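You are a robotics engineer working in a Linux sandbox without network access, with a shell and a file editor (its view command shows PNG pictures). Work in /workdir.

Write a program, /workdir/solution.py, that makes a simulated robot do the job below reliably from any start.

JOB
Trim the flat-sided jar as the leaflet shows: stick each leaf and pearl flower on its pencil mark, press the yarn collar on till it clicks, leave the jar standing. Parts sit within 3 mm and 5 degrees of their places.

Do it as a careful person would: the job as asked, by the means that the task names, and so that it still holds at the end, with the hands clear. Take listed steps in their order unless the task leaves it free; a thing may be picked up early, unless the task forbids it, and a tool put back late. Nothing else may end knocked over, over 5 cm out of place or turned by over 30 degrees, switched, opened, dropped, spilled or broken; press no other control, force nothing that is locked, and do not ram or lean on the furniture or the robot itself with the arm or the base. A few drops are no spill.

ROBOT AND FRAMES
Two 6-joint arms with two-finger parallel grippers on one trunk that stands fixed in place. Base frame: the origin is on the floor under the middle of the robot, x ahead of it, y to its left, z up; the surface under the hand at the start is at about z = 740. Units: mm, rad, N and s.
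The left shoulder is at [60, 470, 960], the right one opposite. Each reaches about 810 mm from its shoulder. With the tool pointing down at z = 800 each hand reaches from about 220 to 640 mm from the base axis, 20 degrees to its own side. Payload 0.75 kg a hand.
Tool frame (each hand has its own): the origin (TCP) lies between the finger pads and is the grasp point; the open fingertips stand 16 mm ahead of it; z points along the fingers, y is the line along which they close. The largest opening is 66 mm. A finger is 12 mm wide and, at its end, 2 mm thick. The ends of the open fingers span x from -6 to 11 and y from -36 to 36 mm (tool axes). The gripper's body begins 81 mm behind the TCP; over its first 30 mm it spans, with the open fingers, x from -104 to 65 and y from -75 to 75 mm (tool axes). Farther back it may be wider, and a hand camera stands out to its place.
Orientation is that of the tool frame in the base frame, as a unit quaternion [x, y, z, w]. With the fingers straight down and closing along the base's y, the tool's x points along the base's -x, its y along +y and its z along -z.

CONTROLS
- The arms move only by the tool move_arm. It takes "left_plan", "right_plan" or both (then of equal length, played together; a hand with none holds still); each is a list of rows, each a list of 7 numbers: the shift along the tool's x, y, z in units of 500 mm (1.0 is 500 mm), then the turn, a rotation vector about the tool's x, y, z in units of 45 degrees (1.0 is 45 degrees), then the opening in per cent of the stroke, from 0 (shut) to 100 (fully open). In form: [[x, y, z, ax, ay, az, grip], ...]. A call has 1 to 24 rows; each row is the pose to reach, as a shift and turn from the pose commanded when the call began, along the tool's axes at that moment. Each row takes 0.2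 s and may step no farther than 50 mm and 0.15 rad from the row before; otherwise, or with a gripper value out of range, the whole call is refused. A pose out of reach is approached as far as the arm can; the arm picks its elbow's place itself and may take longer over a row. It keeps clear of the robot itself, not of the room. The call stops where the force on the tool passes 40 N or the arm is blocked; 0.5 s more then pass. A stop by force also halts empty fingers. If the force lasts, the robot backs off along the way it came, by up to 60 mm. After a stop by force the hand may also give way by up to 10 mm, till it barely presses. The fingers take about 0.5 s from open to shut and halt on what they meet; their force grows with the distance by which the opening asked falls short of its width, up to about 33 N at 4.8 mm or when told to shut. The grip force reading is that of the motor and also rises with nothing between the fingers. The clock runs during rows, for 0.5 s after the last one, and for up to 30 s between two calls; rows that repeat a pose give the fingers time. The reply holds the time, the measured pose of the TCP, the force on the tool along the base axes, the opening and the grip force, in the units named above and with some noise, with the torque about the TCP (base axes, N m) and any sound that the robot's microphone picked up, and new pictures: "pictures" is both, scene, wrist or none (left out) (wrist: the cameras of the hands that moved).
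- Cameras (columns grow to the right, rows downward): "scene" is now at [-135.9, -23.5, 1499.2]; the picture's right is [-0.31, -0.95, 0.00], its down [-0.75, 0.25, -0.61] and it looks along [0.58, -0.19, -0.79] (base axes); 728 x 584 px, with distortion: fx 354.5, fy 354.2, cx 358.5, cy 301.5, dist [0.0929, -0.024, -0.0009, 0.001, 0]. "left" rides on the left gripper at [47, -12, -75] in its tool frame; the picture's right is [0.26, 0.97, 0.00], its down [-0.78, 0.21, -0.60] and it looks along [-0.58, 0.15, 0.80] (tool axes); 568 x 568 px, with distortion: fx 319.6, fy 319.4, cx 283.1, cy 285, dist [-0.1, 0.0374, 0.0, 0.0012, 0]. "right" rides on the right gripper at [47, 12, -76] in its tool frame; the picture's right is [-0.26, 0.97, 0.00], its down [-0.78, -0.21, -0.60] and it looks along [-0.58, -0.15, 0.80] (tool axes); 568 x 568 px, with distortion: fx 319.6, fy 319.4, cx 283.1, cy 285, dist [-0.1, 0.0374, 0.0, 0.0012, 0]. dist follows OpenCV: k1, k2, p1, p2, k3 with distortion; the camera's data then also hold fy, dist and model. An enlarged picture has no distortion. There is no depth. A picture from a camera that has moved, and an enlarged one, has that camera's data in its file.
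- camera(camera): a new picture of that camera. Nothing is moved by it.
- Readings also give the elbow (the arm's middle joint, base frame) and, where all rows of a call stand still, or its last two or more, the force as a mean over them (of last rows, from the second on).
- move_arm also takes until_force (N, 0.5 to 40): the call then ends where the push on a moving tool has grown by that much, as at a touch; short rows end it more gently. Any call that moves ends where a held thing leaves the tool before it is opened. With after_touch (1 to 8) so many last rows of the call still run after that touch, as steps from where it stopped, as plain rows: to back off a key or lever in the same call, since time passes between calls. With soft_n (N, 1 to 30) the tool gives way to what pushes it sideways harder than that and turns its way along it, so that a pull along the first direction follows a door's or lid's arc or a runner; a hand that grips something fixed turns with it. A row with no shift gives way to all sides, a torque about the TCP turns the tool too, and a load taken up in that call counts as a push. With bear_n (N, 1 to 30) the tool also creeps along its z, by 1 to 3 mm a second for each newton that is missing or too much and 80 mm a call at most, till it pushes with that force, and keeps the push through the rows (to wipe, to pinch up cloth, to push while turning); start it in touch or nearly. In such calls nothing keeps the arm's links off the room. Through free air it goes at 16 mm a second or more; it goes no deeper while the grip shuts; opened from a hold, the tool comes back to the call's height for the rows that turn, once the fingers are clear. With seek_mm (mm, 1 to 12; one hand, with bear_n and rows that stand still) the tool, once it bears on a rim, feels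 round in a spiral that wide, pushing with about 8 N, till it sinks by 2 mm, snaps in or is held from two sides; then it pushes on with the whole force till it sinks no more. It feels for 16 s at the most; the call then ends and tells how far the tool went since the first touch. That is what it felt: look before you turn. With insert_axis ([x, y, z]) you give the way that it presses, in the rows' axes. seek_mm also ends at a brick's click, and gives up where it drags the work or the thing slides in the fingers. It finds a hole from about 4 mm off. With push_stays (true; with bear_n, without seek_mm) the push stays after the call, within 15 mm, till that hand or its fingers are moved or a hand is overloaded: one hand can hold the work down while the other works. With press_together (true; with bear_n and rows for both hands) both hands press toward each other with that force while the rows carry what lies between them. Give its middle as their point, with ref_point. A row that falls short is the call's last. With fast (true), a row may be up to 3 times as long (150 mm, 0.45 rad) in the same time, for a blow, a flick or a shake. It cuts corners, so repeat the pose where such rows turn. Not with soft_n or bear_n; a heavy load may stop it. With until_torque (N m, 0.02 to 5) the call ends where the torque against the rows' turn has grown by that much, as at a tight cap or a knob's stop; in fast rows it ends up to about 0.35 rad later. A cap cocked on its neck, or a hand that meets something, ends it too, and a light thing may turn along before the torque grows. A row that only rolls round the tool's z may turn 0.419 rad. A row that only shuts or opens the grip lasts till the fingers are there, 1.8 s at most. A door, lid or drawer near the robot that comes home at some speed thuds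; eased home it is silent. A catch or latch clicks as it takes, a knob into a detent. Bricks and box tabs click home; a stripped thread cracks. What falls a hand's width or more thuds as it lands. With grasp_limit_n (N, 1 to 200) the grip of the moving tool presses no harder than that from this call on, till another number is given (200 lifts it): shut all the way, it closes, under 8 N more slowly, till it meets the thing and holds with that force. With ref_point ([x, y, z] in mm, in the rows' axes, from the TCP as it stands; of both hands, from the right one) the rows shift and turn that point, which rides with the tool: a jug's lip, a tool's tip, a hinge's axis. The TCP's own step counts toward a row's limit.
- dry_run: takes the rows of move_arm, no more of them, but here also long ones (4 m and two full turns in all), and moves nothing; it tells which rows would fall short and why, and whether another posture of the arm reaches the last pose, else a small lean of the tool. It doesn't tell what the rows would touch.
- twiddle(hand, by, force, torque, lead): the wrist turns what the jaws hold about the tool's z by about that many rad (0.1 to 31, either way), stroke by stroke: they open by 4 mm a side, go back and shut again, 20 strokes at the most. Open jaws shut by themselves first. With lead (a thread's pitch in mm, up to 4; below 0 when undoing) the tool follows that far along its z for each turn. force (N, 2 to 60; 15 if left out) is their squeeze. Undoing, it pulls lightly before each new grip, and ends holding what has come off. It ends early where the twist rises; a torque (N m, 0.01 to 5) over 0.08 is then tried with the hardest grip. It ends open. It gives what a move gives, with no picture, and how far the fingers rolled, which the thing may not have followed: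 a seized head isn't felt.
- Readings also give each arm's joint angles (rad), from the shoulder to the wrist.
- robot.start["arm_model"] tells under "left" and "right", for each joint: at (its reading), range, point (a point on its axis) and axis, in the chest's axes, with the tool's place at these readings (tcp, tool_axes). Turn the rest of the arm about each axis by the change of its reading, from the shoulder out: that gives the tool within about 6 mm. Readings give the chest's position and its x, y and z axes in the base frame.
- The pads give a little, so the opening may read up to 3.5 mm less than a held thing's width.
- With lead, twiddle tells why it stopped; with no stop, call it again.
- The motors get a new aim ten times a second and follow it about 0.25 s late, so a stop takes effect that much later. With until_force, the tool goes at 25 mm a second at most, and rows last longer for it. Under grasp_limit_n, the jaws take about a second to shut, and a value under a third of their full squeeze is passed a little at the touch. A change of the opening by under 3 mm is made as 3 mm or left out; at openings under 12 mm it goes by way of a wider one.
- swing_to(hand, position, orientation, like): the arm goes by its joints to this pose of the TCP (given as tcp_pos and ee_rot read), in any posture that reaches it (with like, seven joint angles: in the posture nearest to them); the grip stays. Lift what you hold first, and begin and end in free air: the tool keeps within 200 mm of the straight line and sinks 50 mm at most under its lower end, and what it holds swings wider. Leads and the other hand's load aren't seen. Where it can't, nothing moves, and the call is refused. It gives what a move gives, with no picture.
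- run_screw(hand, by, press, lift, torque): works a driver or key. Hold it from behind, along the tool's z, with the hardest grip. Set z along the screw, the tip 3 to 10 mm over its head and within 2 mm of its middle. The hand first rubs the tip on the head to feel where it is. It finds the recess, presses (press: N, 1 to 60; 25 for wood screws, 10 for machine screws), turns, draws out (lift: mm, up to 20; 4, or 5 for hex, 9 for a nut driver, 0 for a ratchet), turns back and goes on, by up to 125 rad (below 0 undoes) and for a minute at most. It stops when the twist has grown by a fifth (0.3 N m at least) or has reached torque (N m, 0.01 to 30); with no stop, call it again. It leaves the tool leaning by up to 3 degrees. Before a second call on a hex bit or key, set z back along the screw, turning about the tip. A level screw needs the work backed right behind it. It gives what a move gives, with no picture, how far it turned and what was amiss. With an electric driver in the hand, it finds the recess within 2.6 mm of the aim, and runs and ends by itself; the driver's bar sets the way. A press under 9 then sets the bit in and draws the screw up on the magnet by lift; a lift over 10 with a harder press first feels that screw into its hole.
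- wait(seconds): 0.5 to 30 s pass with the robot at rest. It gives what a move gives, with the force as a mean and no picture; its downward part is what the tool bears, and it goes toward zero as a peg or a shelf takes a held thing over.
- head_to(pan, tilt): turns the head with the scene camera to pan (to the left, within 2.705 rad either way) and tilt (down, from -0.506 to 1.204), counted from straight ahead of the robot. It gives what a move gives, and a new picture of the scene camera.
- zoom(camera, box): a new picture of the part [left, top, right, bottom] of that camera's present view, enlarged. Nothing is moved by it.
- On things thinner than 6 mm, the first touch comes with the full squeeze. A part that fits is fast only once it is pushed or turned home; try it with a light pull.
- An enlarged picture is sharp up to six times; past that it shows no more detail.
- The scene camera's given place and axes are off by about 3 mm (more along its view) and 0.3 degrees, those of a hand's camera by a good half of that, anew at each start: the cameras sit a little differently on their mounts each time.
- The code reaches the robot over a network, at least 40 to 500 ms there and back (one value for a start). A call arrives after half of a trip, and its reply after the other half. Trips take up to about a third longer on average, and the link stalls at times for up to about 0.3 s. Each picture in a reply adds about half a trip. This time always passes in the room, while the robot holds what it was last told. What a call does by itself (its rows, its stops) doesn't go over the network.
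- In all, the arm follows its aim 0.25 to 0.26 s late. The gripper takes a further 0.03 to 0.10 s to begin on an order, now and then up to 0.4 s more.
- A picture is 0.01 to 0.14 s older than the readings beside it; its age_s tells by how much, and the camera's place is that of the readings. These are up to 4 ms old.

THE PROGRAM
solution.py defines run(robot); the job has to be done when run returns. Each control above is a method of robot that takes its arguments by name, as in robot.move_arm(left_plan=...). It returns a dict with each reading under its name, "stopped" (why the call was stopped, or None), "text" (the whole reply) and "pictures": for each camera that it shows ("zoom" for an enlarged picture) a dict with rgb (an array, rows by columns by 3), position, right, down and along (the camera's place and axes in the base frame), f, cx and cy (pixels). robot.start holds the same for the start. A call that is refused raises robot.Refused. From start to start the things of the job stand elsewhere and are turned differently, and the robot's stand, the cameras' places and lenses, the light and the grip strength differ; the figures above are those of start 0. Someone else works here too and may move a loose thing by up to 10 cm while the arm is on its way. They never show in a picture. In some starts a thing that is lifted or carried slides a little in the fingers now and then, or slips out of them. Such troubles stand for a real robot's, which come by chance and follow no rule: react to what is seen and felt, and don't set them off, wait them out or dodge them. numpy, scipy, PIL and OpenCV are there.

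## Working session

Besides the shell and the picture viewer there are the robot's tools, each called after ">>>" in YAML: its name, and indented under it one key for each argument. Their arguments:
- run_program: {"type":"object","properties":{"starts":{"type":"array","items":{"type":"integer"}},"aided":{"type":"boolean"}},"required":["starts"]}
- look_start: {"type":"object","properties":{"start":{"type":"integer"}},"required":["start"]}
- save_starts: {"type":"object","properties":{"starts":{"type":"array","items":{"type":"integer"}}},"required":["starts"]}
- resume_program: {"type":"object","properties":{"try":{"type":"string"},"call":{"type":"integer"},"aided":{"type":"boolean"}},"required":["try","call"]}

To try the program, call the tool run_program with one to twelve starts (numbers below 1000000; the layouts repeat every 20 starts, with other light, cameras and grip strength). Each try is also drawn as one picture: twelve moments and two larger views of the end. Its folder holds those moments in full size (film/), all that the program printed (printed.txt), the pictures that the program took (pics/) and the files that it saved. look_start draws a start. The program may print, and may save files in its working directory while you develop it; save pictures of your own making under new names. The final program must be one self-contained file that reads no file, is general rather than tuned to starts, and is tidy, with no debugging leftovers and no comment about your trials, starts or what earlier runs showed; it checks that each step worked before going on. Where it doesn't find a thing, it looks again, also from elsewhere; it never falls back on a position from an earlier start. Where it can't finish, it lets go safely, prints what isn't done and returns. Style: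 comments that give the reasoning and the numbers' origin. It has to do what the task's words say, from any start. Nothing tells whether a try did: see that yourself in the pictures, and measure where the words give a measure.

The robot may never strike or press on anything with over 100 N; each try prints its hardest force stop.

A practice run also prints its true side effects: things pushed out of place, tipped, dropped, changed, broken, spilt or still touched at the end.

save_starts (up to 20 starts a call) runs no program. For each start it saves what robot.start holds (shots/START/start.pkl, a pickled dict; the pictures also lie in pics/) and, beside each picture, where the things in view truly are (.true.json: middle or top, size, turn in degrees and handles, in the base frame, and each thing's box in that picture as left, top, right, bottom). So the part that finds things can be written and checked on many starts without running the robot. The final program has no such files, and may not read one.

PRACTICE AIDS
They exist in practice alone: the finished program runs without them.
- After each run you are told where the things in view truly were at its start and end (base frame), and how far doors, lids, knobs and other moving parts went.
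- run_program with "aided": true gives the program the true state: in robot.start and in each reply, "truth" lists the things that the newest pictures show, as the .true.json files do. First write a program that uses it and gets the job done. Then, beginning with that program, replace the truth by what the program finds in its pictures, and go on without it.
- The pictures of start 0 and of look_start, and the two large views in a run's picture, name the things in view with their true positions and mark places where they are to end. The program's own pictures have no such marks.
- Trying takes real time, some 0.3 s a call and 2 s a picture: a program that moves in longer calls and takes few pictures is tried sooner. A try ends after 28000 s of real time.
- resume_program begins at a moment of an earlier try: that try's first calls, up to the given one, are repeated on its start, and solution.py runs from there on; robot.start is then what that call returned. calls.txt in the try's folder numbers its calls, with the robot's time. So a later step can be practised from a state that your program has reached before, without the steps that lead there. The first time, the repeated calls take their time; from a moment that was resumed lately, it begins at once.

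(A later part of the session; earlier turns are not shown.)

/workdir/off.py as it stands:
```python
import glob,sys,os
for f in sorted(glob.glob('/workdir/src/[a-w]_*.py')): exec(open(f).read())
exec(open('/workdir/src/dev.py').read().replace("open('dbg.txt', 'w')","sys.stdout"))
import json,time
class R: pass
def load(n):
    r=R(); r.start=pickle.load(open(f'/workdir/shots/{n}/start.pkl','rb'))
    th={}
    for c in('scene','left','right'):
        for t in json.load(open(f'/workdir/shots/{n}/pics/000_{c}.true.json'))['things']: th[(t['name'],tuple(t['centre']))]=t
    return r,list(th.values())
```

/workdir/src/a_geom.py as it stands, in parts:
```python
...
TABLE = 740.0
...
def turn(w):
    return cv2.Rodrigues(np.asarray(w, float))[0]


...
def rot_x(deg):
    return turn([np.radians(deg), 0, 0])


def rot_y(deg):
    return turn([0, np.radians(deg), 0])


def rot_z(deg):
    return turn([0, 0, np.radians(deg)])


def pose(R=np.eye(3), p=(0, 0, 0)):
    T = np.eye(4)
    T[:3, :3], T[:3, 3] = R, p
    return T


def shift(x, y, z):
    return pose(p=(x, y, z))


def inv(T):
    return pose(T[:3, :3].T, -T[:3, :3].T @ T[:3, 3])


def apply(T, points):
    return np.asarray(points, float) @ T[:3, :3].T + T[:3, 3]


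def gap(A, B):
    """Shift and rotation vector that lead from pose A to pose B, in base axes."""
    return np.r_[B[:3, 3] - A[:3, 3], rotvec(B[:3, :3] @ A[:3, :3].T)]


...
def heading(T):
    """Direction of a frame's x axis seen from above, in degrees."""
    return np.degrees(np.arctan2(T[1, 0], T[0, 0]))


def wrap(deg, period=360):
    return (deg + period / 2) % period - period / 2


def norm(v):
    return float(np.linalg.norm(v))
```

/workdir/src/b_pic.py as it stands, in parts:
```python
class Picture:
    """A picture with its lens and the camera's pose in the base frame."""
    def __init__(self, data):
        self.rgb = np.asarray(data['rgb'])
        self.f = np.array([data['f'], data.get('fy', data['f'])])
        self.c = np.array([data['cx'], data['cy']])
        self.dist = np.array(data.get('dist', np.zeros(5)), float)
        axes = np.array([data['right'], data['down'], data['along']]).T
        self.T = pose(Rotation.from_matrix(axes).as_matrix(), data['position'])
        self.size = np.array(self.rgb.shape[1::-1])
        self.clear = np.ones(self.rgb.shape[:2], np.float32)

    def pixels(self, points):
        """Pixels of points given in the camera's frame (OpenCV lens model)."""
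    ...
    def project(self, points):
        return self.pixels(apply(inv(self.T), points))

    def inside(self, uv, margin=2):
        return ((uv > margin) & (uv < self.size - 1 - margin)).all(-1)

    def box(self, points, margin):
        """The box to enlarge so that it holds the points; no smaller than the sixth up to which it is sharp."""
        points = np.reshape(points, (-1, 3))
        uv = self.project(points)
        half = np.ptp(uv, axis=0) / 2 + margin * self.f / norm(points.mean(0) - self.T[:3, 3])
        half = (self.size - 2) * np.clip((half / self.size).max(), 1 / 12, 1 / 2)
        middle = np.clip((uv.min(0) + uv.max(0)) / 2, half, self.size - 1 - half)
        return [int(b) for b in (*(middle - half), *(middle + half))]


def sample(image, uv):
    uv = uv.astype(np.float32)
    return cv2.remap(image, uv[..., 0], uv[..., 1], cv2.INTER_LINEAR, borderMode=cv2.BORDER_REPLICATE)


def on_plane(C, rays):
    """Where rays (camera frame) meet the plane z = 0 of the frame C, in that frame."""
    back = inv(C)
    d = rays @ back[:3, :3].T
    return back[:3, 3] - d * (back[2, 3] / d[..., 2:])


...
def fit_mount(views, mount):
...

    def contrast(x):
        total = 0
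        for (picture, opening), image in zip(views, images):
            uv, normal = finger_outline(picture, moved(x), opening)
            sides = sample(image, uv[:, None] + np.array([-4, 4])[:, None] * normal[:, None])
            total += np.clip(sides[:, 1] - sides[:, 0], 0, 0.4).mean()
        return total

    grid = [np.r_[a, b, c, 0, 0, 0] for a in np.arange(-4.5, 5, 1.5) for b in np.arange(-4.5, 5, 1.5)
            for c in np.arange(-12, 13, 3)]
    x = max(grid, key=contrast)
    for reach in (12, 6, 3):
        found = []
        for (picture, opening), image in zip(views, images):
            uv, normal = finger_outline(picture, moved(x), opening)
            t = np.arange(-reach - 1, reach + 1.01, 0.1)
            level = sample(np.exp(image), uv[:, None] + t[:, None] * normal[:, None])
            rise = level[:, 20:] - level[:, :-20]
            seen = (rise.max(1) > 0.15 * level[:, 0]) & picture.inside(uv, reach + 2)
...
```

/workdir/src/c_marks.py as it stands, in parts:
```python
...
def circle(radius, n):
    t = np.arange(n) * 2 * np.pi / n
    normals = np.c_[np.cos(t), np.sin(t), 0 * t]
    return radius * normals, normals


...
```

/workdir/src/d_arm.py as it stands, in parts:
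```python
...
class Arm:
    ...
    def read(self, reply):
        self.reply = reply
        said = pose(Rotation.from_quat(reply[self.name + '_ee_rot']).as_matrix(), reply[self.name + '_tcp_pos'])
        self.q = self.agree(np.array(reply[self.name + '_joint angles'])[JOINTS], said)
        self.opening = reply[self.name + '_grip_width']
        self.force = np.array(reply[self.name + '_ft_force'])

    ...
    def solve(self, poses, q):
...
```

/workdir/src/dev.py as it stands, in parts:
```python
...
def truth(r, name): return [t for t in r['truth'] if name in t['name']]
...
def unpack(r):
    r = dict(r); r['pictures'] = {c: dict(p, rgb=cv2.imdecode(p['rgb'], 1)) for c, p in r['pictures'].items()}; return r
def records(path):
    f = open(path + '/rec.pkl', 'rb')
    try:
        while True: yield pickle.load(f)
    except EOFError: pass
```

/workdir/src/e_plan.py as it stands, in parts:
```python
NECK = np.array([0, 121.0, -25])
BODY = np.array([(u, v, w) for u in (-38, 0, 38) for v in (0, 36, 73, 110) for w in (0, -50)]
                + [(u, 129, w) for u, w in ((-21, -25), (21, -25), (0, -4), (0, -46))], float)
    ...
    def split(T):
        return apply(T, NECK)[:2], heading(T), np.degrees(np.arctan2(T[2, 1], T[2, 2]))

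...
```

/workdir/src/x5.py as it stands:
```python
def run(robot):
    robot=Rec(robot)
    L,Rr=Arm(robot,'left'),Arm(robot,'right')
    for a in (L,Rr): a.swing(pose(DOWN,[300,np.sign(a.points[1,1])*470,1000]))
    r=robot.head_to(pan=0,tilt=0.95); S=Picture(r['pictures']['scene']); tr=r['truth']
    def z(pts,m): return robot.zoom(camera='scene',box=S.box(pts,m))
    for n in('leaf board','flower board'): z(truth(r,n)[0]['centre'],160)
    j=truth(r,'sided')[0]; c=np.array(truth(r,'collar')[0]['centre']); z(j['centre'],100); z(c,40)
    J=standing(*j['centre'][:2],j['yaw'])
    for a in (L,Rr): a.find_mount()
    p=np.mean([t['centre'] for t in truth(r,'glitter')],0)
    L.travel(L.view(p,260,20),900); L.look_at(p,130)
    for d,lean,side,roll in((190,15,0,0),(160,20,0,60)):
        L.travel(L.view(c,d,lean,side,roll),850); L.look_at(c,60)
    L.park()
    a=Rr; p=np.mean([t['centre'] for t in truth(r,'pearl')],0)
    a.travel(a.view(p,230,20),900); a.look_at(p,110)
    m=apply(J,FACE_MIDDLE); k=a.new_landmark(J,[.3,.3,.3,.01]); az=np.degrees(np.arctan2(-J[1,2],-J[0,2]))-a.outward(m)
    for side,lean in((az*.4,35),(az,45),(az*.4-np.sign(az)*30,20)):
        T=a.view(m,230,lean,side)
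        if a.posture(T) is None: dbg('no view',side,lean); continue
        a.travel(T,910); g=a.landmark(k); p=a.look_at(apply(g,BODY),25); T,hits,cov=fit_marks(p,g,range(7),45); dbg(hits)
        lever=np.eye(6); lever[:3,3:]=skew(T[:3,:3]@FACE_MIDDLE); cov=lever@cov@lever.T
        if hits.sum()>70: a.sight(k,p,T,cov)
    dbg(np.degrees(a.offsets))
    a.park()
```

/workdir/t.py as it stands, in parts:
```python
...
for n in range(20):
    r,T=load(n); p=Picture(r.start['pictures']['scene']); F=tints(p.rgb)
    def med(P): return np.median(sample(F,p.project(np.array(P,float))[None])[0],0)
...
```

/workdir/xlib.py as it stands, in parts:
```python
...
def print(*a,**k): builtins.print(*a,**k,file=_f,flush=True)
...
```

View /workdir/pics/m.png

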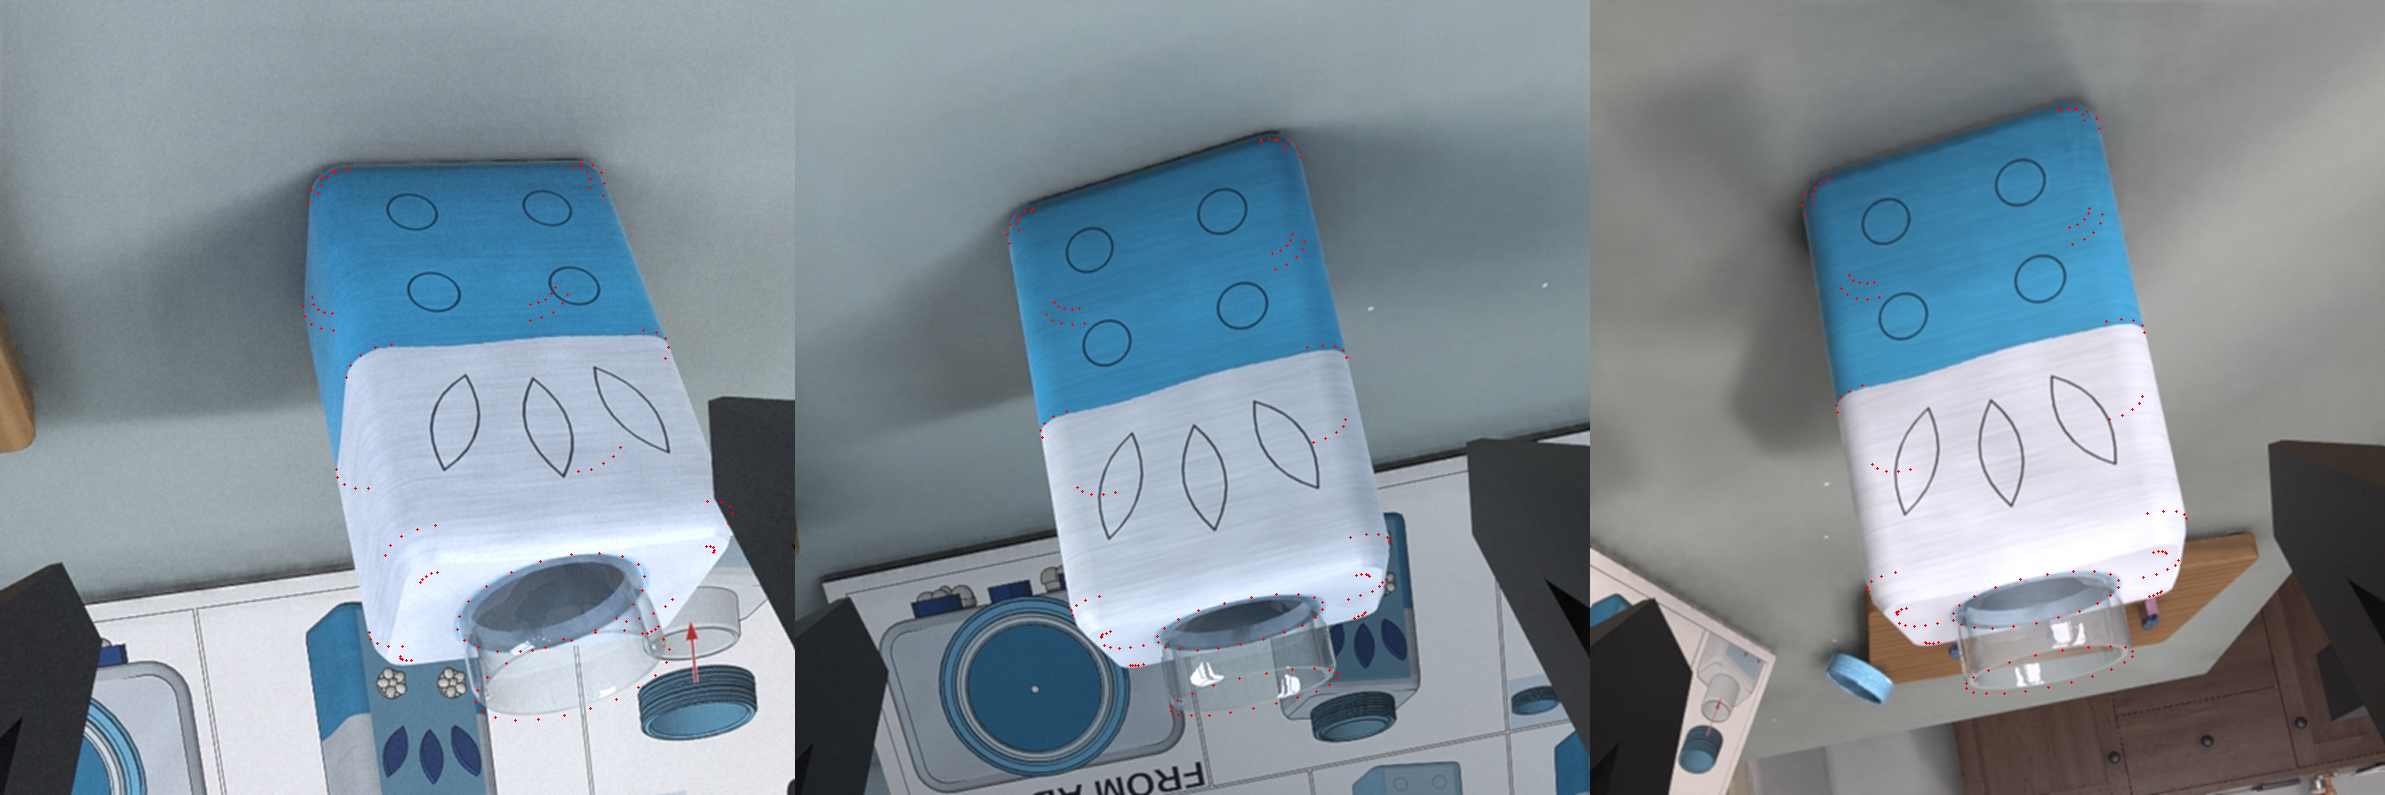

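```bash
cd /workdir; mkdir -p old; cp src/c_marks.py old/; git init -q . 2>/dev/null; rm src/c_marks.py; cat > src/c_shapes.py <<'E'
BLUE, PALE, WOOD, LINE = range(4)
MARKS = [pose(rot_z(angle), (u, v, 0)) for u, v, angle in [(-19.5, 79, 112), (0, 82, 90), (19.5, 79, 68), (-16.5, 43, 90),
                                                           (16.5, 43, 90), (-16.5, 18, 90), (16.5, 18, 90)]]
NECK = np.array([0, 121.0, -25])


def ring(radius, z, n=24):
    t = np.arange(n) * 2 * np.pi / n
    return np.c_[radius * np.cos(t), radius * np.sin(t), np.full(n, z)]


def rounded(half_x, half_y, radius, z):
    t = np.radians((np.arange(4)[:, None] * 90 + np.linspace(0, 90, 5)).ravel())
    corner = np.repeat([(1, 1), (-1, 1), (-1, -1), (1, -1)], 5, axis=0) * [half_x - radius, half_y - radius]
    return np.c_[corner + radius * np.c_[np.cos(t), np.sin(t)], np.full(20, z)]


def lens(half_length, half_width, z):
    """A leaf shape of two arcs, long along x."""
    r = (half_length ** 2 + half_width ** 2) / (2 * half_width)
    t = np.linspace(-1, 1, 13)[:-1] * np.arcsin(half_length / r)
    arc = np.c_[-r * np.sin(t), r * np.cos(t) - r + half_width, np.full(12, z)]
    return np.vstack([arc, arc * [-1, -1, 1]])


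def along(loop, n, kind, spread):
    """n edge points on a closed line that has the thing on its left: rows of point, direction, kind and error in mm."""
    sides = np.roll(loop, -1, 0) - loop
    lengths = np.linalg.norm(sides, axis=1) + 1e-9
    ends = np.cumsum(lengths)
    s = (np.arange(n) + 0.5) / n * ends[-1]
    i = np.searchsorted(ends, s)
    ways = sides[i] / lengths[i, None]
    return np.c_[loop[i] + ways * (s - ends[i] + lengths[i])[:, None], ways, np.full(n, kind), np.full(n, spread)]


def flatten(points, eye):
    """The points as an eye sees them, in a picture whose axes turn the same way as x and y do from above."""
    z = eye - points.mean(0)
    x = np.cross([0.3, 0.5, 0.1], z)
    axes = np.array([x, np.cross(z, x), z])
    seen = (points - eye) @ (axes / np.linalg.norm(axes, axis=1)[:, None]).T
    return (-1000 * seen[:, :2] / seen[:, 2:]).astype(np.float32)


def silhouette(cloud, eye):
    return cloud[cv2.convexHull(flatten(cloud, eye), returnPoints=False)[:, 0]]


class Shape:
    """A convex thing: its points, the colour inside its outline, and the size in mm of a step in searching for it."""

    def __init__(self, cloud, kind, cell, spread):
        self.cloud, self.kind, self.cell, self.spread = cloud, kind, cell, spread
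        self.middle = (cloud.min(0) + cloud.max(0)) / 2
        self.radius = np.linalg.norm(cloud - self.middle, axis=1).max()

    def edges(self, eye):
        return along(silhouette(self.cloud, eye), 48, self.kind, self.spread)


class Collar(Shape):
    def __init__(self):
        super().__init__(np.vstack([ring(25.2, -7), ring(25.2, 7), ring(24, 8), ring(24, -8)]), BLUE, 1.0, 0.3)

    def edges(self, eye):
        """The outline, and that of the hole as far as one can see through it."""
        rims = [ring(21.3, z * np.sign(eye[2])) for z in (6.5, -6.5)]
        found = [super().edges(eye)]
        for rim, other in (rims, rims[::-1]):
            rows = along(rim[::-1] if eye[2] > 0 else rim, 28, BLUE, 0.4)
            flat = flatten(np.vstack([other, rows[:, :3]]), eye)
            found.append(rows[[cv2.pointPolygonTest(flat[:24], tuple(p), False) > 0 for p in flat[24:].tolist()]])
        return np.vstack(found)


class Jar(Shape):
    UPRIGHT = pose(rot_x(-90), (0, 0, -25))

    def __init__(self):
        levels = [(0, 2.5), (2.5, 0), (58, 0), (105, 0), (111, 5)]
        super().__init__(apply(self.UPRIGHT, np.vstack([rounded(38 - i, 25 - i, 9.5 - i, v) for v, i in levels])),
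                         BLUE, 1.6, 0.6)
        self.middle = np.array([0, 56.0, 0])
        self.free = list(range(7))

    def edges(self, eye):
        """The outline, the near side of the border between blue and white, and the marks that are still bare."""
        outline = along(silhouette(self.cloud, eye), 72, BLUE, self.spread)
        outline[outline[:, 1] > 58, 6] = PALE
        border = along(apply(self.UPRIGHT, rounded(38, 25, 9.5, 58))[::-1], 60, BLUE, 0.5)
        sight = eye - border[:, :3]
        facing = (np.cross([0, 1, 0], border[:, 3:6]) * sight).sum(1) / np.linalg.norm(sight, axis=1)
        found = [outline, border[facing > 0.2]]
        if eye[2] > 0.3 * norm(eye - self.middle):
            found += [along(apply(MARKS[k], lens(12.6, 4.73, 0) if k < 3 else ring(5.7, 0)), 24, LINE, 0.12)
                      for k in self.free]
        return np.vstack(found)


LEAF = Shape(lens(14, 5.5, 4), BLUE, 0.6, 0.25)
FLOWER = Shape(np.vstack([ring(7.6, 0), ring(7.6, 1), ring(6.6, 4), ring(4.5, 5.6)]), PALE, 0.6, 0.3)
BOARD = Shape(np.vstack([rounded(100, 120, 8, z) for z in (0, 18)]), WOOD, 5.0, 1.0)
COLLAR = Collar()


def standing(x, y, yaw):
    R = rot_z(yaw) @ rot_x(90)
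    return pose(R, np.array([x, y, TABLE]) + 25 * R[:, 2])


def lying(x, y, yaw):
    return pose(rot_z(yaw), (x, y, TABLE + 50))


E
cat > src/c_sight.py <<'E'
def ramp(x, low, high):
    return np.clip((x - low) / (high - low), 0, 1)


def likeness(kind, tints):
    blue, green, light = np.moveaxis(tints, -1, 0)
    if kind == BLUE:
        return ramp(blue, 0.15, 0.4)
    if kind == WOOD:
        return ramp(blue, -0.2, -0.35) * ramp(green, 0.5, 0.3)
    return ramp(abs(blue - 0.05), 0.45, 0.3) * ramp(green, -0.25, -0.12) * ramp(light, 3.9, 4.2)


def contrast(kind, inner, outer):
    """How strongly two sides differ where the inner one has the thing's colour. Shadows count less than hues."""
    return np.sqrt((inner - outer) ** 2 @ np.float32([1, 0.5, 0.4])) * likeness(kind, inner)


def edges_in(picture, shape, T):
    """A shape's edge points in the base frame, their outward normals across the line of sight, kinds and errors."""
    eye = picture.T[:3, 3]
    rows = shape.edges(apply(inv(T), eye))
    points = apply(T, rows[:, :3])
    normals = np.cross(rows[:, 3:6] @ T[:3, :3].T, eye - points)
    return points, normals / np.linalg.norm(normals, axis=1)[:, None], rows[:, 6], rows[:, 7]


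def search(picture, shape, guesses, reach):
    """Slides each guessed pose level over the picture by up to `reach`: the best (score, pose) at each good place."""
    middle = apply(guesses[0], shape.middle)
    plane = inv(picture.T) @ shift(*middle)
    cell, m = shape.cell, int(reach / shape.cell)
    outlines = []
    for T in guesses:
        points, normals, kinds, _ = edges_in(picture, shape, T)
        a, b = (on_plane(plane, apply(inv(picture.T), p))[:, :2] for p in (points, points + 0.1 * normals))
        ways = np.round(np.arctan2(*(b - a).T[::-1]) * 8 / np.pi) % 16
        outlines.append(np.round(np.c_[a / cell, ways, kinds]).astype(int)[kinds != LINE])
    n = m + min(max(abs(o[:, :2]).max() for o in outlines), 150) + 2
    X, Y = np.meshgrid(*[np.arange(-n, n + 1.0)] * 2)
    uv = picture.project(middle + np.dstack([X, Y, 0 * X]) * cell)
    flat, clear = sample(picture.tints(middle, 0.5 * cell), uv), picture.shows(uv).astype(np.float32)
    maps = {}
    for way, kind in {tuple(row) for o in outlines for row in o[:, 2:]}:
        step = 1.6 * np.array([np.cos(way * np.pi / 8), np.sin(way * np.pi / 8)])
        inner, outer = (sample(flat, np.dstack([X, Y]) + n + side * step) for side in (-1, 1))
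        strength = contrast(kind, inner, outer)
        maps[way, kind] = np.where(clear, strength / (strength + 0.3), 0.15)
    scores = np.array([sum(maps[way, kind][n + y - m:n + y + m + 1, n + x - m:n + x + m + 1]
                           for x, y, way, kind in o if max(abs(x), abs(y)) <= n - m) / len(o) + np.zeros((2 * m + 1,) * 2)
                       for o in outlines])
    best, apart = scores.max(0), 2 * int(0.5 * shape.radius / cell) + 1
    peaks = np.argwhere((best == cv2.dilate(best, np.ones((apart, apart)))) & (best > 0.2))
    return sorted(((best[y, x], shift((x - m) * cell, (y - m) * cell, 0) @ guesses[scores[:, y, x].argmax()])
                   for y, x in peaks), key=lambda found: -found[0])


def measure(picture, shape, T, width):
    """Looks `width` mm to both sides of each edge point for the true edge, or pencil line, in the picture."""
    points, normals, kinds, spreads = edges_in(picture, shape, T)
    offsets, found, visible = np.zeros(len(points)), np.zeros(len(points), bool), np.zeros(len(points), bool)
    for kind in set(kinds):
        rows = np.flatnonzero(kinds == kind)
        side = max(0.7 if kind == LINE else 0.35 * width, 0.4, 1.5 * picture.grain(T[:3, 3]))
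        t = np.linspace(-1, 1, 41) * (min(width, 2.5) if kind == LINE else width)
        uv = [picture.project(points[rows, None] + (t + s)[:, None] * normals[rows, None]) for s in (-side, 0, side)]
        inner, on, outer = (sample(picture.tints(T[:3, 3], 0.15 if kind == LINE else 0.4 * side), u) for u in uv)
        if kind == LINE:
            strength = np.minimum(inner, outer)[..., 2] - on[..., 2]
        else:
            strength = contrast(kind, inner, outer)
        shown = picture.shows(uv[0]) & picture.shows(uv[2])
        strength = gaussian_filter1d(strength * shown, 1.5, axis=1)
        j = (strength * (1 - 0.3 * (t / t[-1]) ** 2)).argmax(1)
        top = strength[np.arange(len(rows)), j, None]
        weights = np.maximum(strength - 0.6 * top, 0) * (abs(t - t[j, None]) < 1.2 * side) + 1e-9
        offsets[rows] = weights @ t / weights.sum(1)
        visible[rows] = shown[:, 14:27].all(1)
        found[rows] = visible[rows] & (top[:, 0] > (0.05 if kind == LINE else 0.1)) & (j > 0) & (j < 40)
    return points, normals, kinds, spreads, offsets, found, visible


class Fit:
    """The pose near a guess at which a shape's edges lie on those in the pictures.

    `spread` says how far the guess may be off: a shift of the shape's middle and a turn about it, in base axes.
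    """

    def __init__(self, pictures, shape, guess, spread, widths=(4, 2.5, 1.5, 1, 1)):
        self.shape, self.T = shape, guess
        spread, swell = np.r_[spread, 0.5 * shape.spread], 0.0
        for width in shape.cell * np.array(widths):
            points, normals, kinds, errors, offsets, found, visible = (
                np.concatenate(part) for part in zip(*[measure(p, shape, self.T, width) for p in pictures]))
            middle = apply(self.T, shape.middle)
            H = np.c_[normals, np.cross(points - middle, normals), kinds != LINE]
            gone = np.r_[gap(guess @ shift(*shape.middle), self.T @ shift(*shape.middle)), 0]
            errors = np.maximum(errors, np.where(kinds == LINE, 0.35, 0.25) * (width - shape.cell))
            x = np.r_[np.zeros(6), swell]
            for scale in (6, 4, 3, 2, 2, 2):
                weights = found / errors ** 2 / (1 + ((offsets - H @ x) / (scale * errors)) ** 2) ** 2 / 4
                information = H.T @ (weights[:, None] * H)
                x = np.linalg.solve(information + np.diag(spread ** -2), H.T @ (weights * offsets) - gone / spread ** 2)
            swell = x[6]
            self.T = shift(*(middle + x[:3])) @ pose(turn(x[3:6])) @ shift(*-middle) @ self.T
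        hits = found & (abs(offsets - H @ x) < 2 * errors + 0.1)
        self.share, self.lines = (hits[rows].sum() / max((visible & rows).sum(), 0.5 * rows.sum(), 1)
                                  for rows in (kinds != LINE, kinds == LINE))
        self.swell = swell
        loose = np.r_[100, 100, 100, 1, 1, 1, spread[6]]
        self.covariance = np.linalg.inv(information + np.diag(loose ** -2))[:6, :6]


E
python3 - <<'E'
s=open('/workdir/src/b_pic.py').read()
s=s.replace("""    def box(self""","""    def shows(self, uv):
        return self.inside(uv, 0) & (sample(self.clear, uv) > 0.5)

    def hide(self, points):
        cv2.fillConvexPoly(self.clear, cv2.convexHull(self.project(points).astype(np.int32)), 0)

    def grain(self, point):
        \"\"\"The size of a pixel at this point, in mm.\"\"\"
        return norm(point - self.T[:3, 3]) / self.f[0]

    def tints(self, point, blur):
        \"\"\"Blueness, greenness and lightness as logarithms, so that the light's strength drops out of differences.\"\"\"
        key = round(2 * np.log2(max(blur / self.grain(point), 0.5)))
        if key not in self.blurred:
            r, g, b = cv2.split(np.log(self.rgb.astype(np.float32) + 8))
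            self.blurred[key] = cv2.GaussianBlur(cv2.merge([b - r, 2 * g - r - b, (r + g + b) / 3]), (0, 0), 2 ** (key / 2))
        return self.blurred[key]

    def box(self""").replace("        self.clear = np.ones(self.rgb.shape[:2], np.float32)\n","        self.clear = np.ones(self.rgb.shape[:2], np.float32)\n        self.blurred = {}\n")
s=s.replace("def contrast(x):","def darkness(x):").replace("key=contrast","key=darkness")
open('/workdir/src/b_pic.py','w').write(s)
s=open('/workdir/src/e_plan.py').read().replace("NECK = np.array([0, 121.0, -25])\n","")
open('/workdir/src/e_plan.py','w').write(s)
E
cat >> off.py <<'E'
def replies(d): return [r for n,k,r in records(glob.glob(f'/workdir/runs/{d}*')[0]) if r and r['pictures'] and n!='start']
def pic(r): return Picture(list(unpack(r)['pictures'].values())[0])
def draw(p,fits,size=400,box=None):
    im=p.rgb.copy(); im[p.clear<.5]=im[p.clear<.5]//2+np.uint8([40,0,40]); s=3; im=cv2.resize(im,None,fx=s,fy=s,interpolation=cv2.INTER_CUBIC); U=[]
    for f in fits:
        P,N,K,S,O,F,V=measure(p,f.shape,f.T,f.shape.cell); U.append(p.project(P))
    if box and U:
        u=np.vstack(U); c=(u.min(0)+u.max(0))/2*s; h=np.ptp(u,axis=0).max()*s*box/2
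    else: c=np.array(im.shape[1::-1])/2; h=c.max()
    k=size/(2*h); im=cv2.warpAffine(cv2.GaussianBlur(im,(0,0),max(.4/k,.3)),np.array([[k,0,(h-c[0])*k],[0,k,(h-c[1])*k]]),(size,size))
    for f in fits:
        P,N,K,S,O,F,V=measure(p,f.shape,f.T,f.shape.cell)
        for u,ok in zip((((p.project(P)+.5)*s-.5)+h-c)*k,F&(abs(O-f.swell*(K!=LINE))<2*S+.1)): cv2.circle(im,tuple(int(round(x)) for x in u),1,(0,255,0) if ok else (255,0,0),-1)
    return im
def save(ims,cols,out='/workdir/pics/m.png'):
    ims=list(ims)
    while len(ims)%cols: ims.append(0*ims[0])
    cv2.imwrite(out,np.vstack([np.hstack(ims[i:i+cols]) for i in range(0,len(ims),cols)])[...,::-1])
E
cat > t2.py <<'E'
from off import *
ims=[]; jar=Jar()
for d,J in(('017_start21',standing(455,-100,-90)),('017_start25',standing(505,-150,-90)),('017_start32',standing(448,-44,5))):
    R=replies(d)
    for i in (3,13,14,15):
        p=pic(R[i]); t0=time.time()
        c=search(p,jar,[J@shift(0,0,-25)@pose(rot_y(a))@shift(0,0,25) for a in(-10,0,10)],45); t1=time.time()
        f=Fit([p],jar,c[0][1],[20,20,15,.06,.06,.2],(6,4,2.5,1.5,1,.6)); 
        print(d,i,np.round([x[0] for x in c[:3]],2),round(f.share,2),round(f.lines,2),round(f.swell,2),gap(J,f.T)*[1,1,1,57,57,57],np.sqrt(np.diag(f.covariance))*[1,1,1,57,57,57],round(t1-t0,2),round(time.time()-t1,2))
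        ims.append(draw(p,[f],400,1.3))
save(ims,4)
E
python3 t2.py
```

```text
017_start21 3 [0.55] 0.97 1.0 0.02 [-3.53 -2.14  3.61 -0.04 -0.01 -0.24] [0.9  0.17 1.13 0.06 0.09 0.12] 0.12 0.16
017_start21 13 [0.4] 0.59 0.28 -0.17 [-0.36 28.11  0.55  4.94 -0.01 12.9 ] [0.64 0.38 0.64 0.19 0.27 0.28] 0.17 0.11
017_start21 14 [0.31] 0.59 0.04 -0.06 [ 6.58 28.96 -3.41  1.87  7.25 18.1 ] [1.34 0.18 0.89 0.35 0.55 0.84] 0.25 0.1
017_start21 15 [0.43] 0.99 0.99 0.04 [ 9.77  2.96  3.66 -2.21 -5.27  5.2 ] [0.17 0.2  0.38 0.08 0.06 0.09] 0.08 0.11
017_start25 3 [0.59] 0.99 1.0 0.07 [ 0.48  5.56  3.02  0.14 -0.3   0.05] [0.98 0.23 1.12 0.06 0.1  0.13] 0.09 0.13
017_start25 13 [0.46 0.23] 0.97 1.0 0.04 [-0.61 -4.38 -1.95  1.59  1.63 -3.64] [0.27 0.08 0.26 0.06 0.11 0.13] 0.16 0.12
017_start25 14 [0.39] 0.97 1.0 0.08 [-0.28 -7.71 -2.65  1.8   0.85 -3.7 ] [0.29 0.04 0.19 0.06 0.15 0.19] 0.3 0.11
017_start25 15 [0.56] 0.98 1.0 0.02 [-2.72  1.94  1.54  1.31  1.92 -3.19] [0.17 0.18 0.37 0.07 0.07 0.09] 0.08 0.1
017_start32 3 [0.48] 0.85 0.0 -0.08 [-6.6   5.67 13.37 -0.36 -0.48  0.01] [2.74 0.3  3.5  0.34 0.92 0.55] 0.07 0.07
017_start32 13 [0.46] 0.93 1.0 0.0 [-1.56  0.51 -4.6  -1.85 -1.5   0.66] [0.14 0.26 0.27 0.1  0.06 0.12] 0.13 0.09
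017_start32 14 [0.25] 0.91 1.0 0.07 [ -9.39  -6.32 -16.19  -3.43  -0.26   0.67] [0.03 0.29 0.2  0.14 0.06 0.19] 0.26 0.09
017_start32 15 [0.52] 0.92 0.0 -0.14 [ 6.48  7.14  6.65 -0.3  -3.11  0.56] [0.5  0.34 0.9  0.43 0.5  0.56] 0.08 0.07
```

View /workdir/pics/m.png

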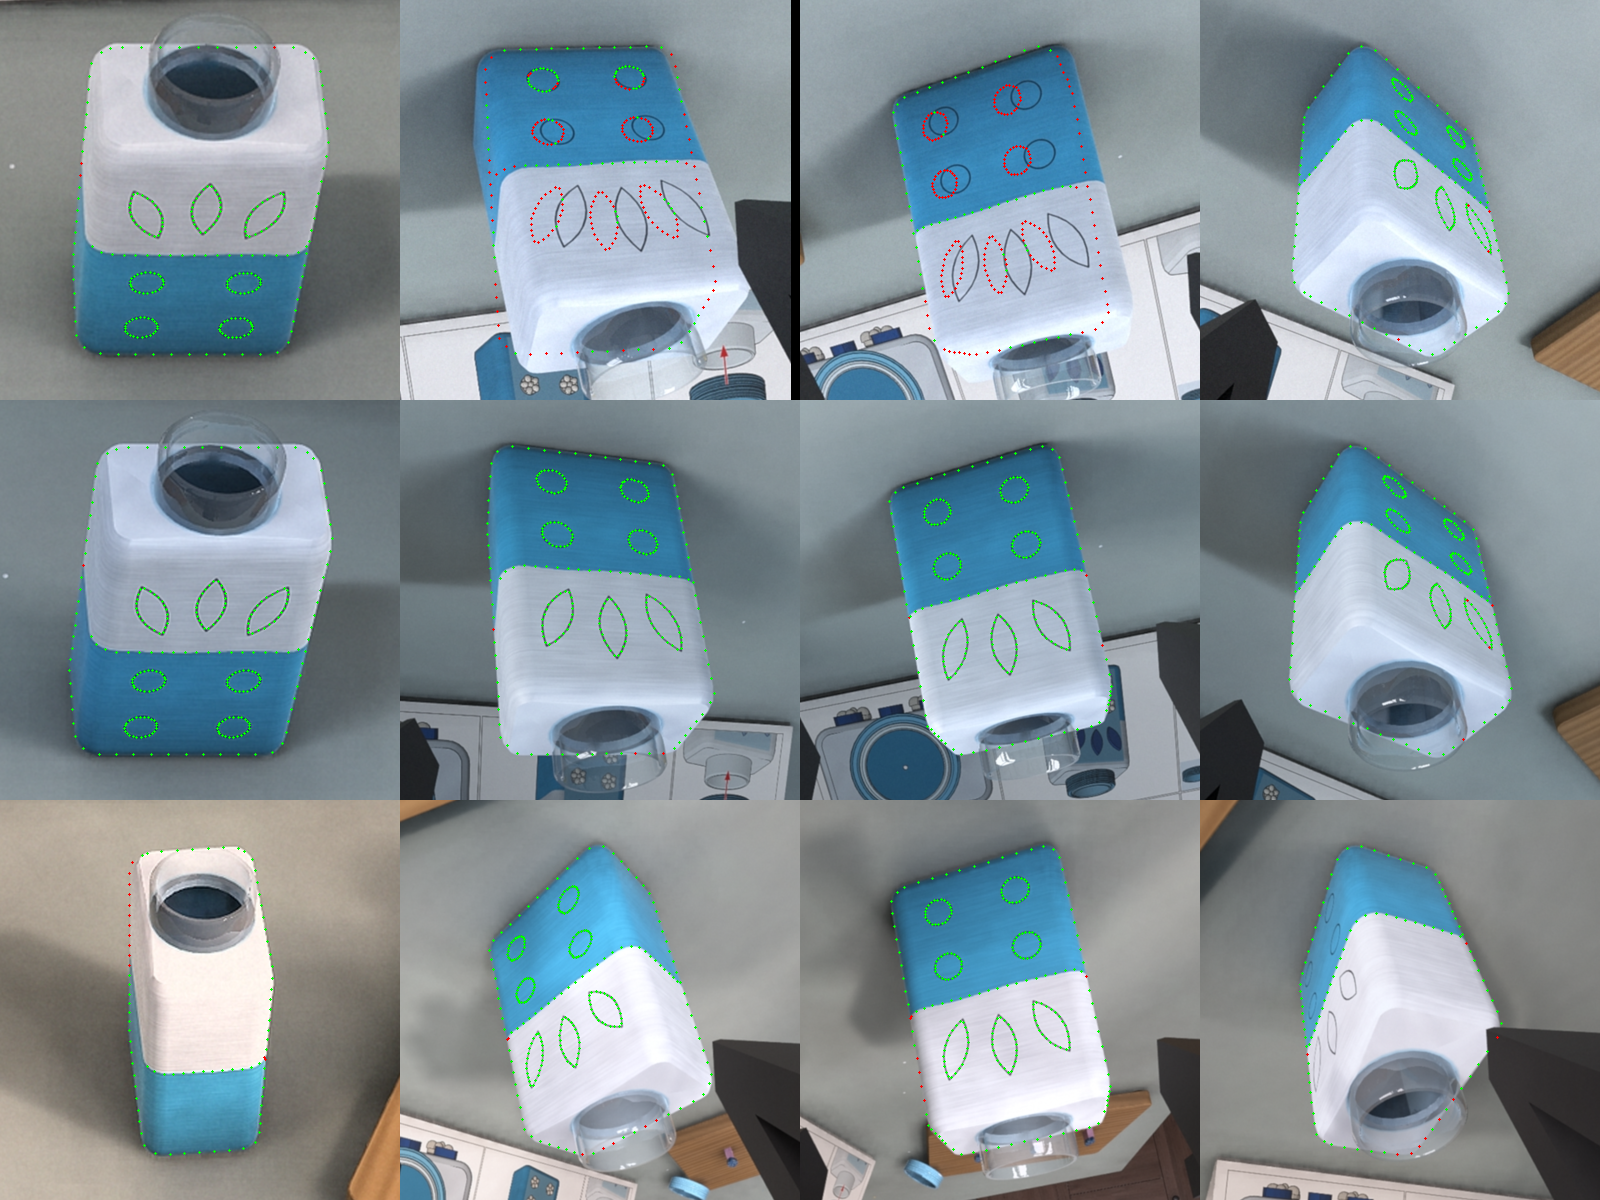

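```bash
cd /workdir; python3 - <<'E'
s=open('/workdir/src/c_sight.py').read()
s=s.replace("""    for kind in set(kinds):
""","""    for kind in set(kinds) - ({LINE} if width > 4.5 else set()):
""")
s+='''def about(T, point, R):
    """The pose T turned by R about a point."""
    return shift(*point) @ pose(R) @ shift(*-point) @ T


def spun(T, shape, angles):
    return [about(T, apply(T, shape.middle), rot_z(angle)) for angle in angles]


def unsure(picture, shape, guesses):
    """More guesses, for a camera that may be rolled by 8 degrees and 15 mm nearer or farther than it is thought."""
    middle = apply(guesses[0], shape.middle)
    ray = (middle - picture.T[:3, 3]) / norm(middle - picture.T[:3, 3])
    return [shift(*ray * depth) @ about(T, middle, turn(ray * np.radians(roll)))
            for T in guesses for depth in (0, -13, 13) for roll in (0, -4, 4, -8, 8)]


def scan(picture, shape, guesses, middle, half, tile):
    """Searches a rectangle tile by tile, since a thing's outline changes with the direction it is seen from."""
    found = []
    xs, ys = (m + (np.arange(n) - (n - 1) / 2) * 2 * h / n
              for m, h in zip(middle, half) for n in [int(np.ceil(2 * h / tile))])
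    for x in xs:
        for y in ys:
            there = [shift(*np.r_[(x, y) - apply(T, shape.middle)[:2], 0]) @ T for T in guesses]
            if picture.inside(picture.project(apply(there[0], shape.middle)), -tile / 2 / picture.grain(there[0][:3, 3])):
                found += search(picture, shape, there, 0.55 * tile)
    distinct = []
    for score, T in sorted(found, key=lambda found: -found[0]):
        if all(norm(apply(T, shape.middle) - apply(other, shape.middle)) > 0.7 * shape.radius for _, other in distinct):
            distinct.append((score, T))
    return distinct


'''
open('/workdir/src/c_sight.py','w').write(s)
E
cat > t2.py <<'E'
from off import *
ims=[]; jar=Jar(); D=[1,1,1,57,57,57]
for d,J in(('017_start21',standing(455,-100,-90)),('017_start25',standing(505,-150,-90)),('017_start32',standing(448,-44,5))):
    R=replies(d)
    for i in (13,14):
        p=pic(R[i]); t0=time.time()
        c=search(p,jar,unsure(p,jar,[J]),45); t1=time.time()
        f=Fit([p],jar,c[0][1],[20,20,15,.06,.06,.1],(6,4,2.5,1.5,1,.6)); 
        print(d,i,np.round([x[0] for x in c[:3]],2),round(f.share,2),round(f.lines,2),gap(J,f.T)*D,round(t1-t0,2))
for n in range(20):
    r,T=load(n); p=Picture(r.start['pictures']['scene']); t0=time.time()
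    c=scan(p,BOARD,[pose(rot_z(a),(0,0,TABLE)) for a in range(0,180,8)],(440,0),(150,520),350); fs=[Fit([p],BOARD,x[1],[20,20,2,.003,.003,.2]) for x in c[:3]]
    B=[t for t in T if 'board' in t['name']]
    s=f"{n} B "+' '.join(f"{x[0]:.2f}/{f.share:.2f}/{min(norm(f.T[:2,3]-b['centre'][:2]) for b in B):.0f}" for x,f in zip(c,fs)); t1=time.time()
    c=scan(p,jar,[standing(0,0,a) for a in range(-180,0,15)],(450,0),(190,330),110); fs=[Fit([p],jar,x[1],[20,20,2,.003,.003,.2],(5,3,2,2)) for x in c[:3]]
    j=[t for t in T if 'sided' in t['name']][0]
    print(s,' J',' '.join(f"{x[0]:.2f}/{f.share:.2f}/{norm(apply(f.T,NECK)[:2]-j['centre'][:2]):.0f}/{wrap(heading(f.T)-j['yaw'],180):.0f}" for x,f in zip(c,fs)),round(t1-t0,1),round(time.time()-t1,1))
E
python3 t2.py
```

```text
017_start21 13 [0.47] 0.92 1.0 [-6.93 22.    9.58 -1.36 -3.94  7.19] 0.27
017_start21 14 [0.37] 0.76 1.0 [-9.3  33.38  8.85 -1.57 -2.05  7.64] 0.33
017_start25 13 [0.52] 0.97 1.0 [-0.61 -4.38 -1.95  1.59  1.63 -3.64] 0.28
017_start25 14 [0.5] 0.97 1.0 [-0.27 -7.71 -2.65  1.8   0.85 -3.7 ] 0.31
017_start32 13 [0.53] 0.93 1.0 [-1.56  0.51 -4.61 -1.85 -1.5   0.66] 0.19
017_start32 14 [0.31] 0.91 1.0 [ -9.39  -6.32 -16.2   -3.44  -0.26   0.67] 0.28
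0 B 0.60/0.98/5 0.50/1.00/5  J 0.42/0.84/4/-0 0.32/0.46/243/-57 0.25/0.33/303/-79 0.2 2.6
1 B 0.63/1.00/2 0.62/0.94/1  J 0.34/0.66/1/0 0.26/0.36/254/89 0.24/0.53/17/89 0.2 2.6
2 B 0.61/0.96/5 0.52/0.94/8 0.34/0.35/111  J 0.39/0.77/7/2 0.25/0.62/23/88 0.2 2.5
3 B 0.60/1.00/7 0.58/0.92/7 0.25/0.33/161  J 0.35/0.64/7/-0 0.21/0.33/131/79 0.20/0.26/247/8 0.2 2.3
4 B 0.58/1.00/2 0.54/0.85/4 0.23/0.35/248  J 0.35/0.86/2/-1 0.1 2.1
5 B 0.61/1.00/6 0.58/0.88/5 0.26/0.29/170  J 0.41/0.88/6/1 0.24/0.46/19/90 0.23/0.33/269/-80 0.2 2.3
6 B 0.55/0.92/8 0.50/0.98/8  J 0.43/0.91/6/0 0.32/0.59/209/90 0.32/0.58/185/61 0.2 2.0
7 B 0.62/1.00/8 0.60/0.96/8  J 0.40/0.74/8/-1 0.24/0.44/235/13 0.22/0.24/293/-78 0.2 2.5
8 B 0.57/0.92/8 0.56/1.00/7  J 0.40/0.82/5/-0 0.2 2.1
9 B 0.58/0.98/9 0.56/0.94/7 0.23/0.31/176  J 0.38/0.87/8/0 0.2 1.9
10 B 0.63/1.00/7 0.60/0.90/4 0.34/0.44/102  J 0.43/0.85/6/0 0.2 2.0
11 B 0.62/0.96/12 0.58/0.98/12  J 0.37/0.89/11/0 0.23/0.45/194/62 0.1 1.8
12 B 0.62/0.94/5 0.61/0.98/5 0.20/0.40/89  J 0.37/0.74/4/1 0.31/0.44/1/-16 0.24/0.29/325/-81 0.2 1.8
13 B 0.60/1.00/5 0.60/0.96/4  J 0.42/0.86/4/0 0.24/0.50/211/63 0.20/0.29/212/88 0.1 2.4
14 B 0.64/0.96/4 0.61/1.00/6 0.22/0.31/172  J 0.40/0.70/6/0 0.23/0.42/18/85 0.21/0.28/271/-85 0.2 1.7
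15 B 0.53/0.81/6 0.52/0.83/3 0.24/0.38/135  J 0.39/0.85/3/0 0.20/0.30/36/45 0.1 1.6
16 B 0.64/1.00/7 0.55/0.94/4  J 0.34/0.72/5/2 0.33/0.78/5/-1 0.1 1.7
17 B 0.50/0.94/9 0.49/0.94/2 0.31/0.40/109  J 0.42/0.79/4/-0 0.25/0.56/21/87 0.23/0.27/62/89 0.1 1.7
18 B 0.60/1.00/3 0.58/0.94/6  J 0.42/0.78/3/-1 0.22/0.35/231/69 0.21/0.27/247/-78 0.2 2.2
19 B 0.60/1.00/7 0.57/0.94/7  J 0.34/0.70/6/0 0.25/0.47/247/-79 0.23/0.52/224/59 0.1 2.1
```

```bash
cd /workdir; cat > t2.py <<'E'
from off import *
ims=[]; D=[1,1,1,57,57,57]
def tilted(az,t=40): return pose(rot_z(az)@rot_y(t),(0,0,762))
for d in('017_start21','017_start25','017_start32'):
    R=replies(d); tr=R[0]
    B=[t['centre'] for n in('leaf board','flower board') for t in truth(tr,n)]
    for i,shape,name,G,b in((1,LEAF,'glitter',[pose(rot_z(a),(0,0,770)) for a in range(0,180,12)],B[0]),(2,FLOWER,'pearl',[shift(0,0,770)],B[1]),(1,COLLAR,'collar',[shift(0,0,766)]+[tilted(a) for a in range(0,360,30)],B[0]),
         (9,LEAF,'glitter',[pose(rot_z(a),(0,0,770)) for a in range(0,180,12)],B[0]),(12,FLOWER,'pearl',[shift(0,0,770)],B[1])):
        p=pic(R[i]); t0=time.time(); c=scan(p,shape,G,b[:2],(170,150),120)
        fs=[Fit([p],shape,x[1],[3,3,2,*[.003 if shape!=COLLAR else .2]*2,.2]) for x in c[:6]]; T=truth(tr,name)
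        print(d[-2:],i,name,' '.join(f"{x[0]:.2f}/{f.share:.2f}/{min(norm(f.T[:2,3]-t['centre'][:2]) for t in T):.0f}" for x,f in zip(c,fs)),round(time.time()-t0,1))
        if shape is COLLAR: print(fs[0].T[:3,2:].T,T)
    c0=np.array(truth(tr,'collar')[0]['centre'])
    for i in(4,10,11):
        p=pic(R[i]); G=[shift(*c0[:2],0)@T for T in [shift(0,0,766)]+[tilted(a) for a in range(0,360,30)]]
        c=search(p,COLLAR,G,40); f=Fit([p],COLLAR,c[0][1],[10,10,10,.3,.3,.3],(5,3,2,1,1)); print(i,np.round([x[0] for x in c],2),round(f.share,2),round(f.swell,2),f.T[:3,2],f.T[:3,3]-c0,np.sqrt(np.diag(f.covariance))*D); ims.append(draw(p,[f],260,1.3))
save(ims,5)
E
python3 t2.py | cut -c1-260
```

```text
21 1 glitter 0.65/0.96/3 0.64/0.96/3 0.61/0.94/3 0.43/0.62/67 0.43/0.65/54 0.39/0.56/55 1.5
21 2 pearl 0.61/1.00/3 0.59/1.00/4 0.57/1.00/4 0.56/1.00/4 0.21/0.29/100 0.21/0.33/102 1.1
21 1 collar 0.67/0.99/3 0.8
[[ -0.62  -0.05   0.78]
 [268.95 101.41 764.38]] [{'name': 'yarn collar', 'centre': [271.0, 103.0, 762.0], 'size': [51.0, 51.0, 16.0], 'yaw': -8.0, 'tilt': 41, 'foot_top_z': [737.0, 787.0]}]
21 9 glitter 0.76/1.00/6 0.73/1.00/7 0.68/1.00/8 0.55/0.85/54 0.40/0.80/51 0.31/0.50/5 1.3
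21 12 pearl 0.62/1.00/13 0.61/1.00/3 0.56/1.00/19 0.54/1.00/9 0.28/0.46/68 0.27/0.44/62 0.9
4 [0.68] 0.99 0.0 [-0.64 -0.04  0.77] [-5.79 -2.57  9.01] [1.81 0.46 3.25 2.13 1.65 2.11]
10 [0.69] 1.0 -0.06 [-0.67 -0.07  0.74] [-0.39  5.93  0.67] [0.41 0.43 1.07 2.06 0.91 2.09]
11 [0.7] 1.0 -0.03 [-0.67 -0.06  0.74] [-1.96  3.21  0.79] [0.42 0.19 0.78 1.98 1.17 2.07]
25 1 glitter 0.69/1.00/5 0.67/1.00/5 0.67/1.00/5 0.56/0.90/109 0.48/0.75/120 0.45/0.83/138 1.4
25 2 pearl 0.59/1.00/5 0.58/1.00/5 0.58/1.00/5 0.56/1.00/5 0.33/0.52/143 0.28/0.71/172 1.0
25 1 collar 0.66/1.00/6 0.9
[[ -0.02  -0.     1.  ]
 [536.52 227.96 766.8 ]] [{'name': 'yarn collar', 'centre': [534.0, 222.0, 766.0], 'size': [51.0, 51.0, 16.0], 'yaw': -15.0, 'tilt': 0, 'foot_top_z': [758.0, 773.0]}]
25 9 glitter 0.68/1.00/12 0.64/0.96/15 0.64/0.94/20 0.57/0.85/112 0.51/0.95/120 0.40/0.60/115 1.3
25 12 pearl 0.63/1.00/4 0.61/1.00/3 0.59/1.00/6 0.57/1.00/2 0.29/0.50/122 0.28/0.48/55 0.8
4 [0.66] 1.0 0.07 [-0.01 -0.    1.  ] [-2.17  4.34  5.92] [4.49 1.53 4.89 0.78 0.74 3.11]
10 [0.68] 1.0 0.01 [ 0.04 -0.01  1.  ] [-5.69  5.3  -1.81] [0.48 0.21 1.06 0.98 1.05 2.62]
11 [0.68] 1.0 0.02 [ 0.04 -0.01  1.  ] [-2.78  3.37 -1.59] [0.41 0.12 0.92 0.94 1.14 2.59]
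32 1 glitter 0.65/1.00/7 0.63/1.00/7 0.61/0.98/7 0.38/0.83/106 0.33/0.75/112 0.30/0.58/109 1.5
32 2 pearl 0.54/0.94/5 0.49/0.90/5 0.48/0.94/4 0.47/0.88/4 0.24/0.25/106 0.21/0.23/92 1.0
32 1 collar 0.28/0.75/11 0.9
[[  0.62  -0.1    0.77]
 [569.11 401.35 761.55]] [{'name': 'yarn collar', 'centre': [564.0, 392.0, 762.0], 'size': [51.0, 51.0, 16.0], 'yaw': 78.0, 'tilt': 37, 'foot_top_z': [739.0, 784.0]}]
32 9 glitter 0.58/0.98/8 0.57/0.94/6 0.57/0.92/5 0.34/0.54/107 0.29/0.46/111 0.27/0.67/169 1.3
32 12 pearl 0.65/1.00/6 0.61/1.00/9 0.60/1.00/5 0.56/1.00/9 0.29/0.52/97 0.28/0.50/58 0.9
4 [0.25] 0.81 -0.11 [ 0.62 -0.1   0.78] [11.06 12.28 -6.67] [10.37  5.91 10.86  6.87  1.04  8.96]
10 [0.41] 0.93 0.0 [ 0.6  -0.18  0.78] [ 0.58  1.72 -3.34] [0.88 0.16 1.56 2.9  0.84 3.64]
11 [0.44] 0.98 -0.02 [ 0.6  -0.18  0.78] [-1.26 -1.94 -2.69] [0.54 0.26 1.18 2.59 0.97 3.09]
```

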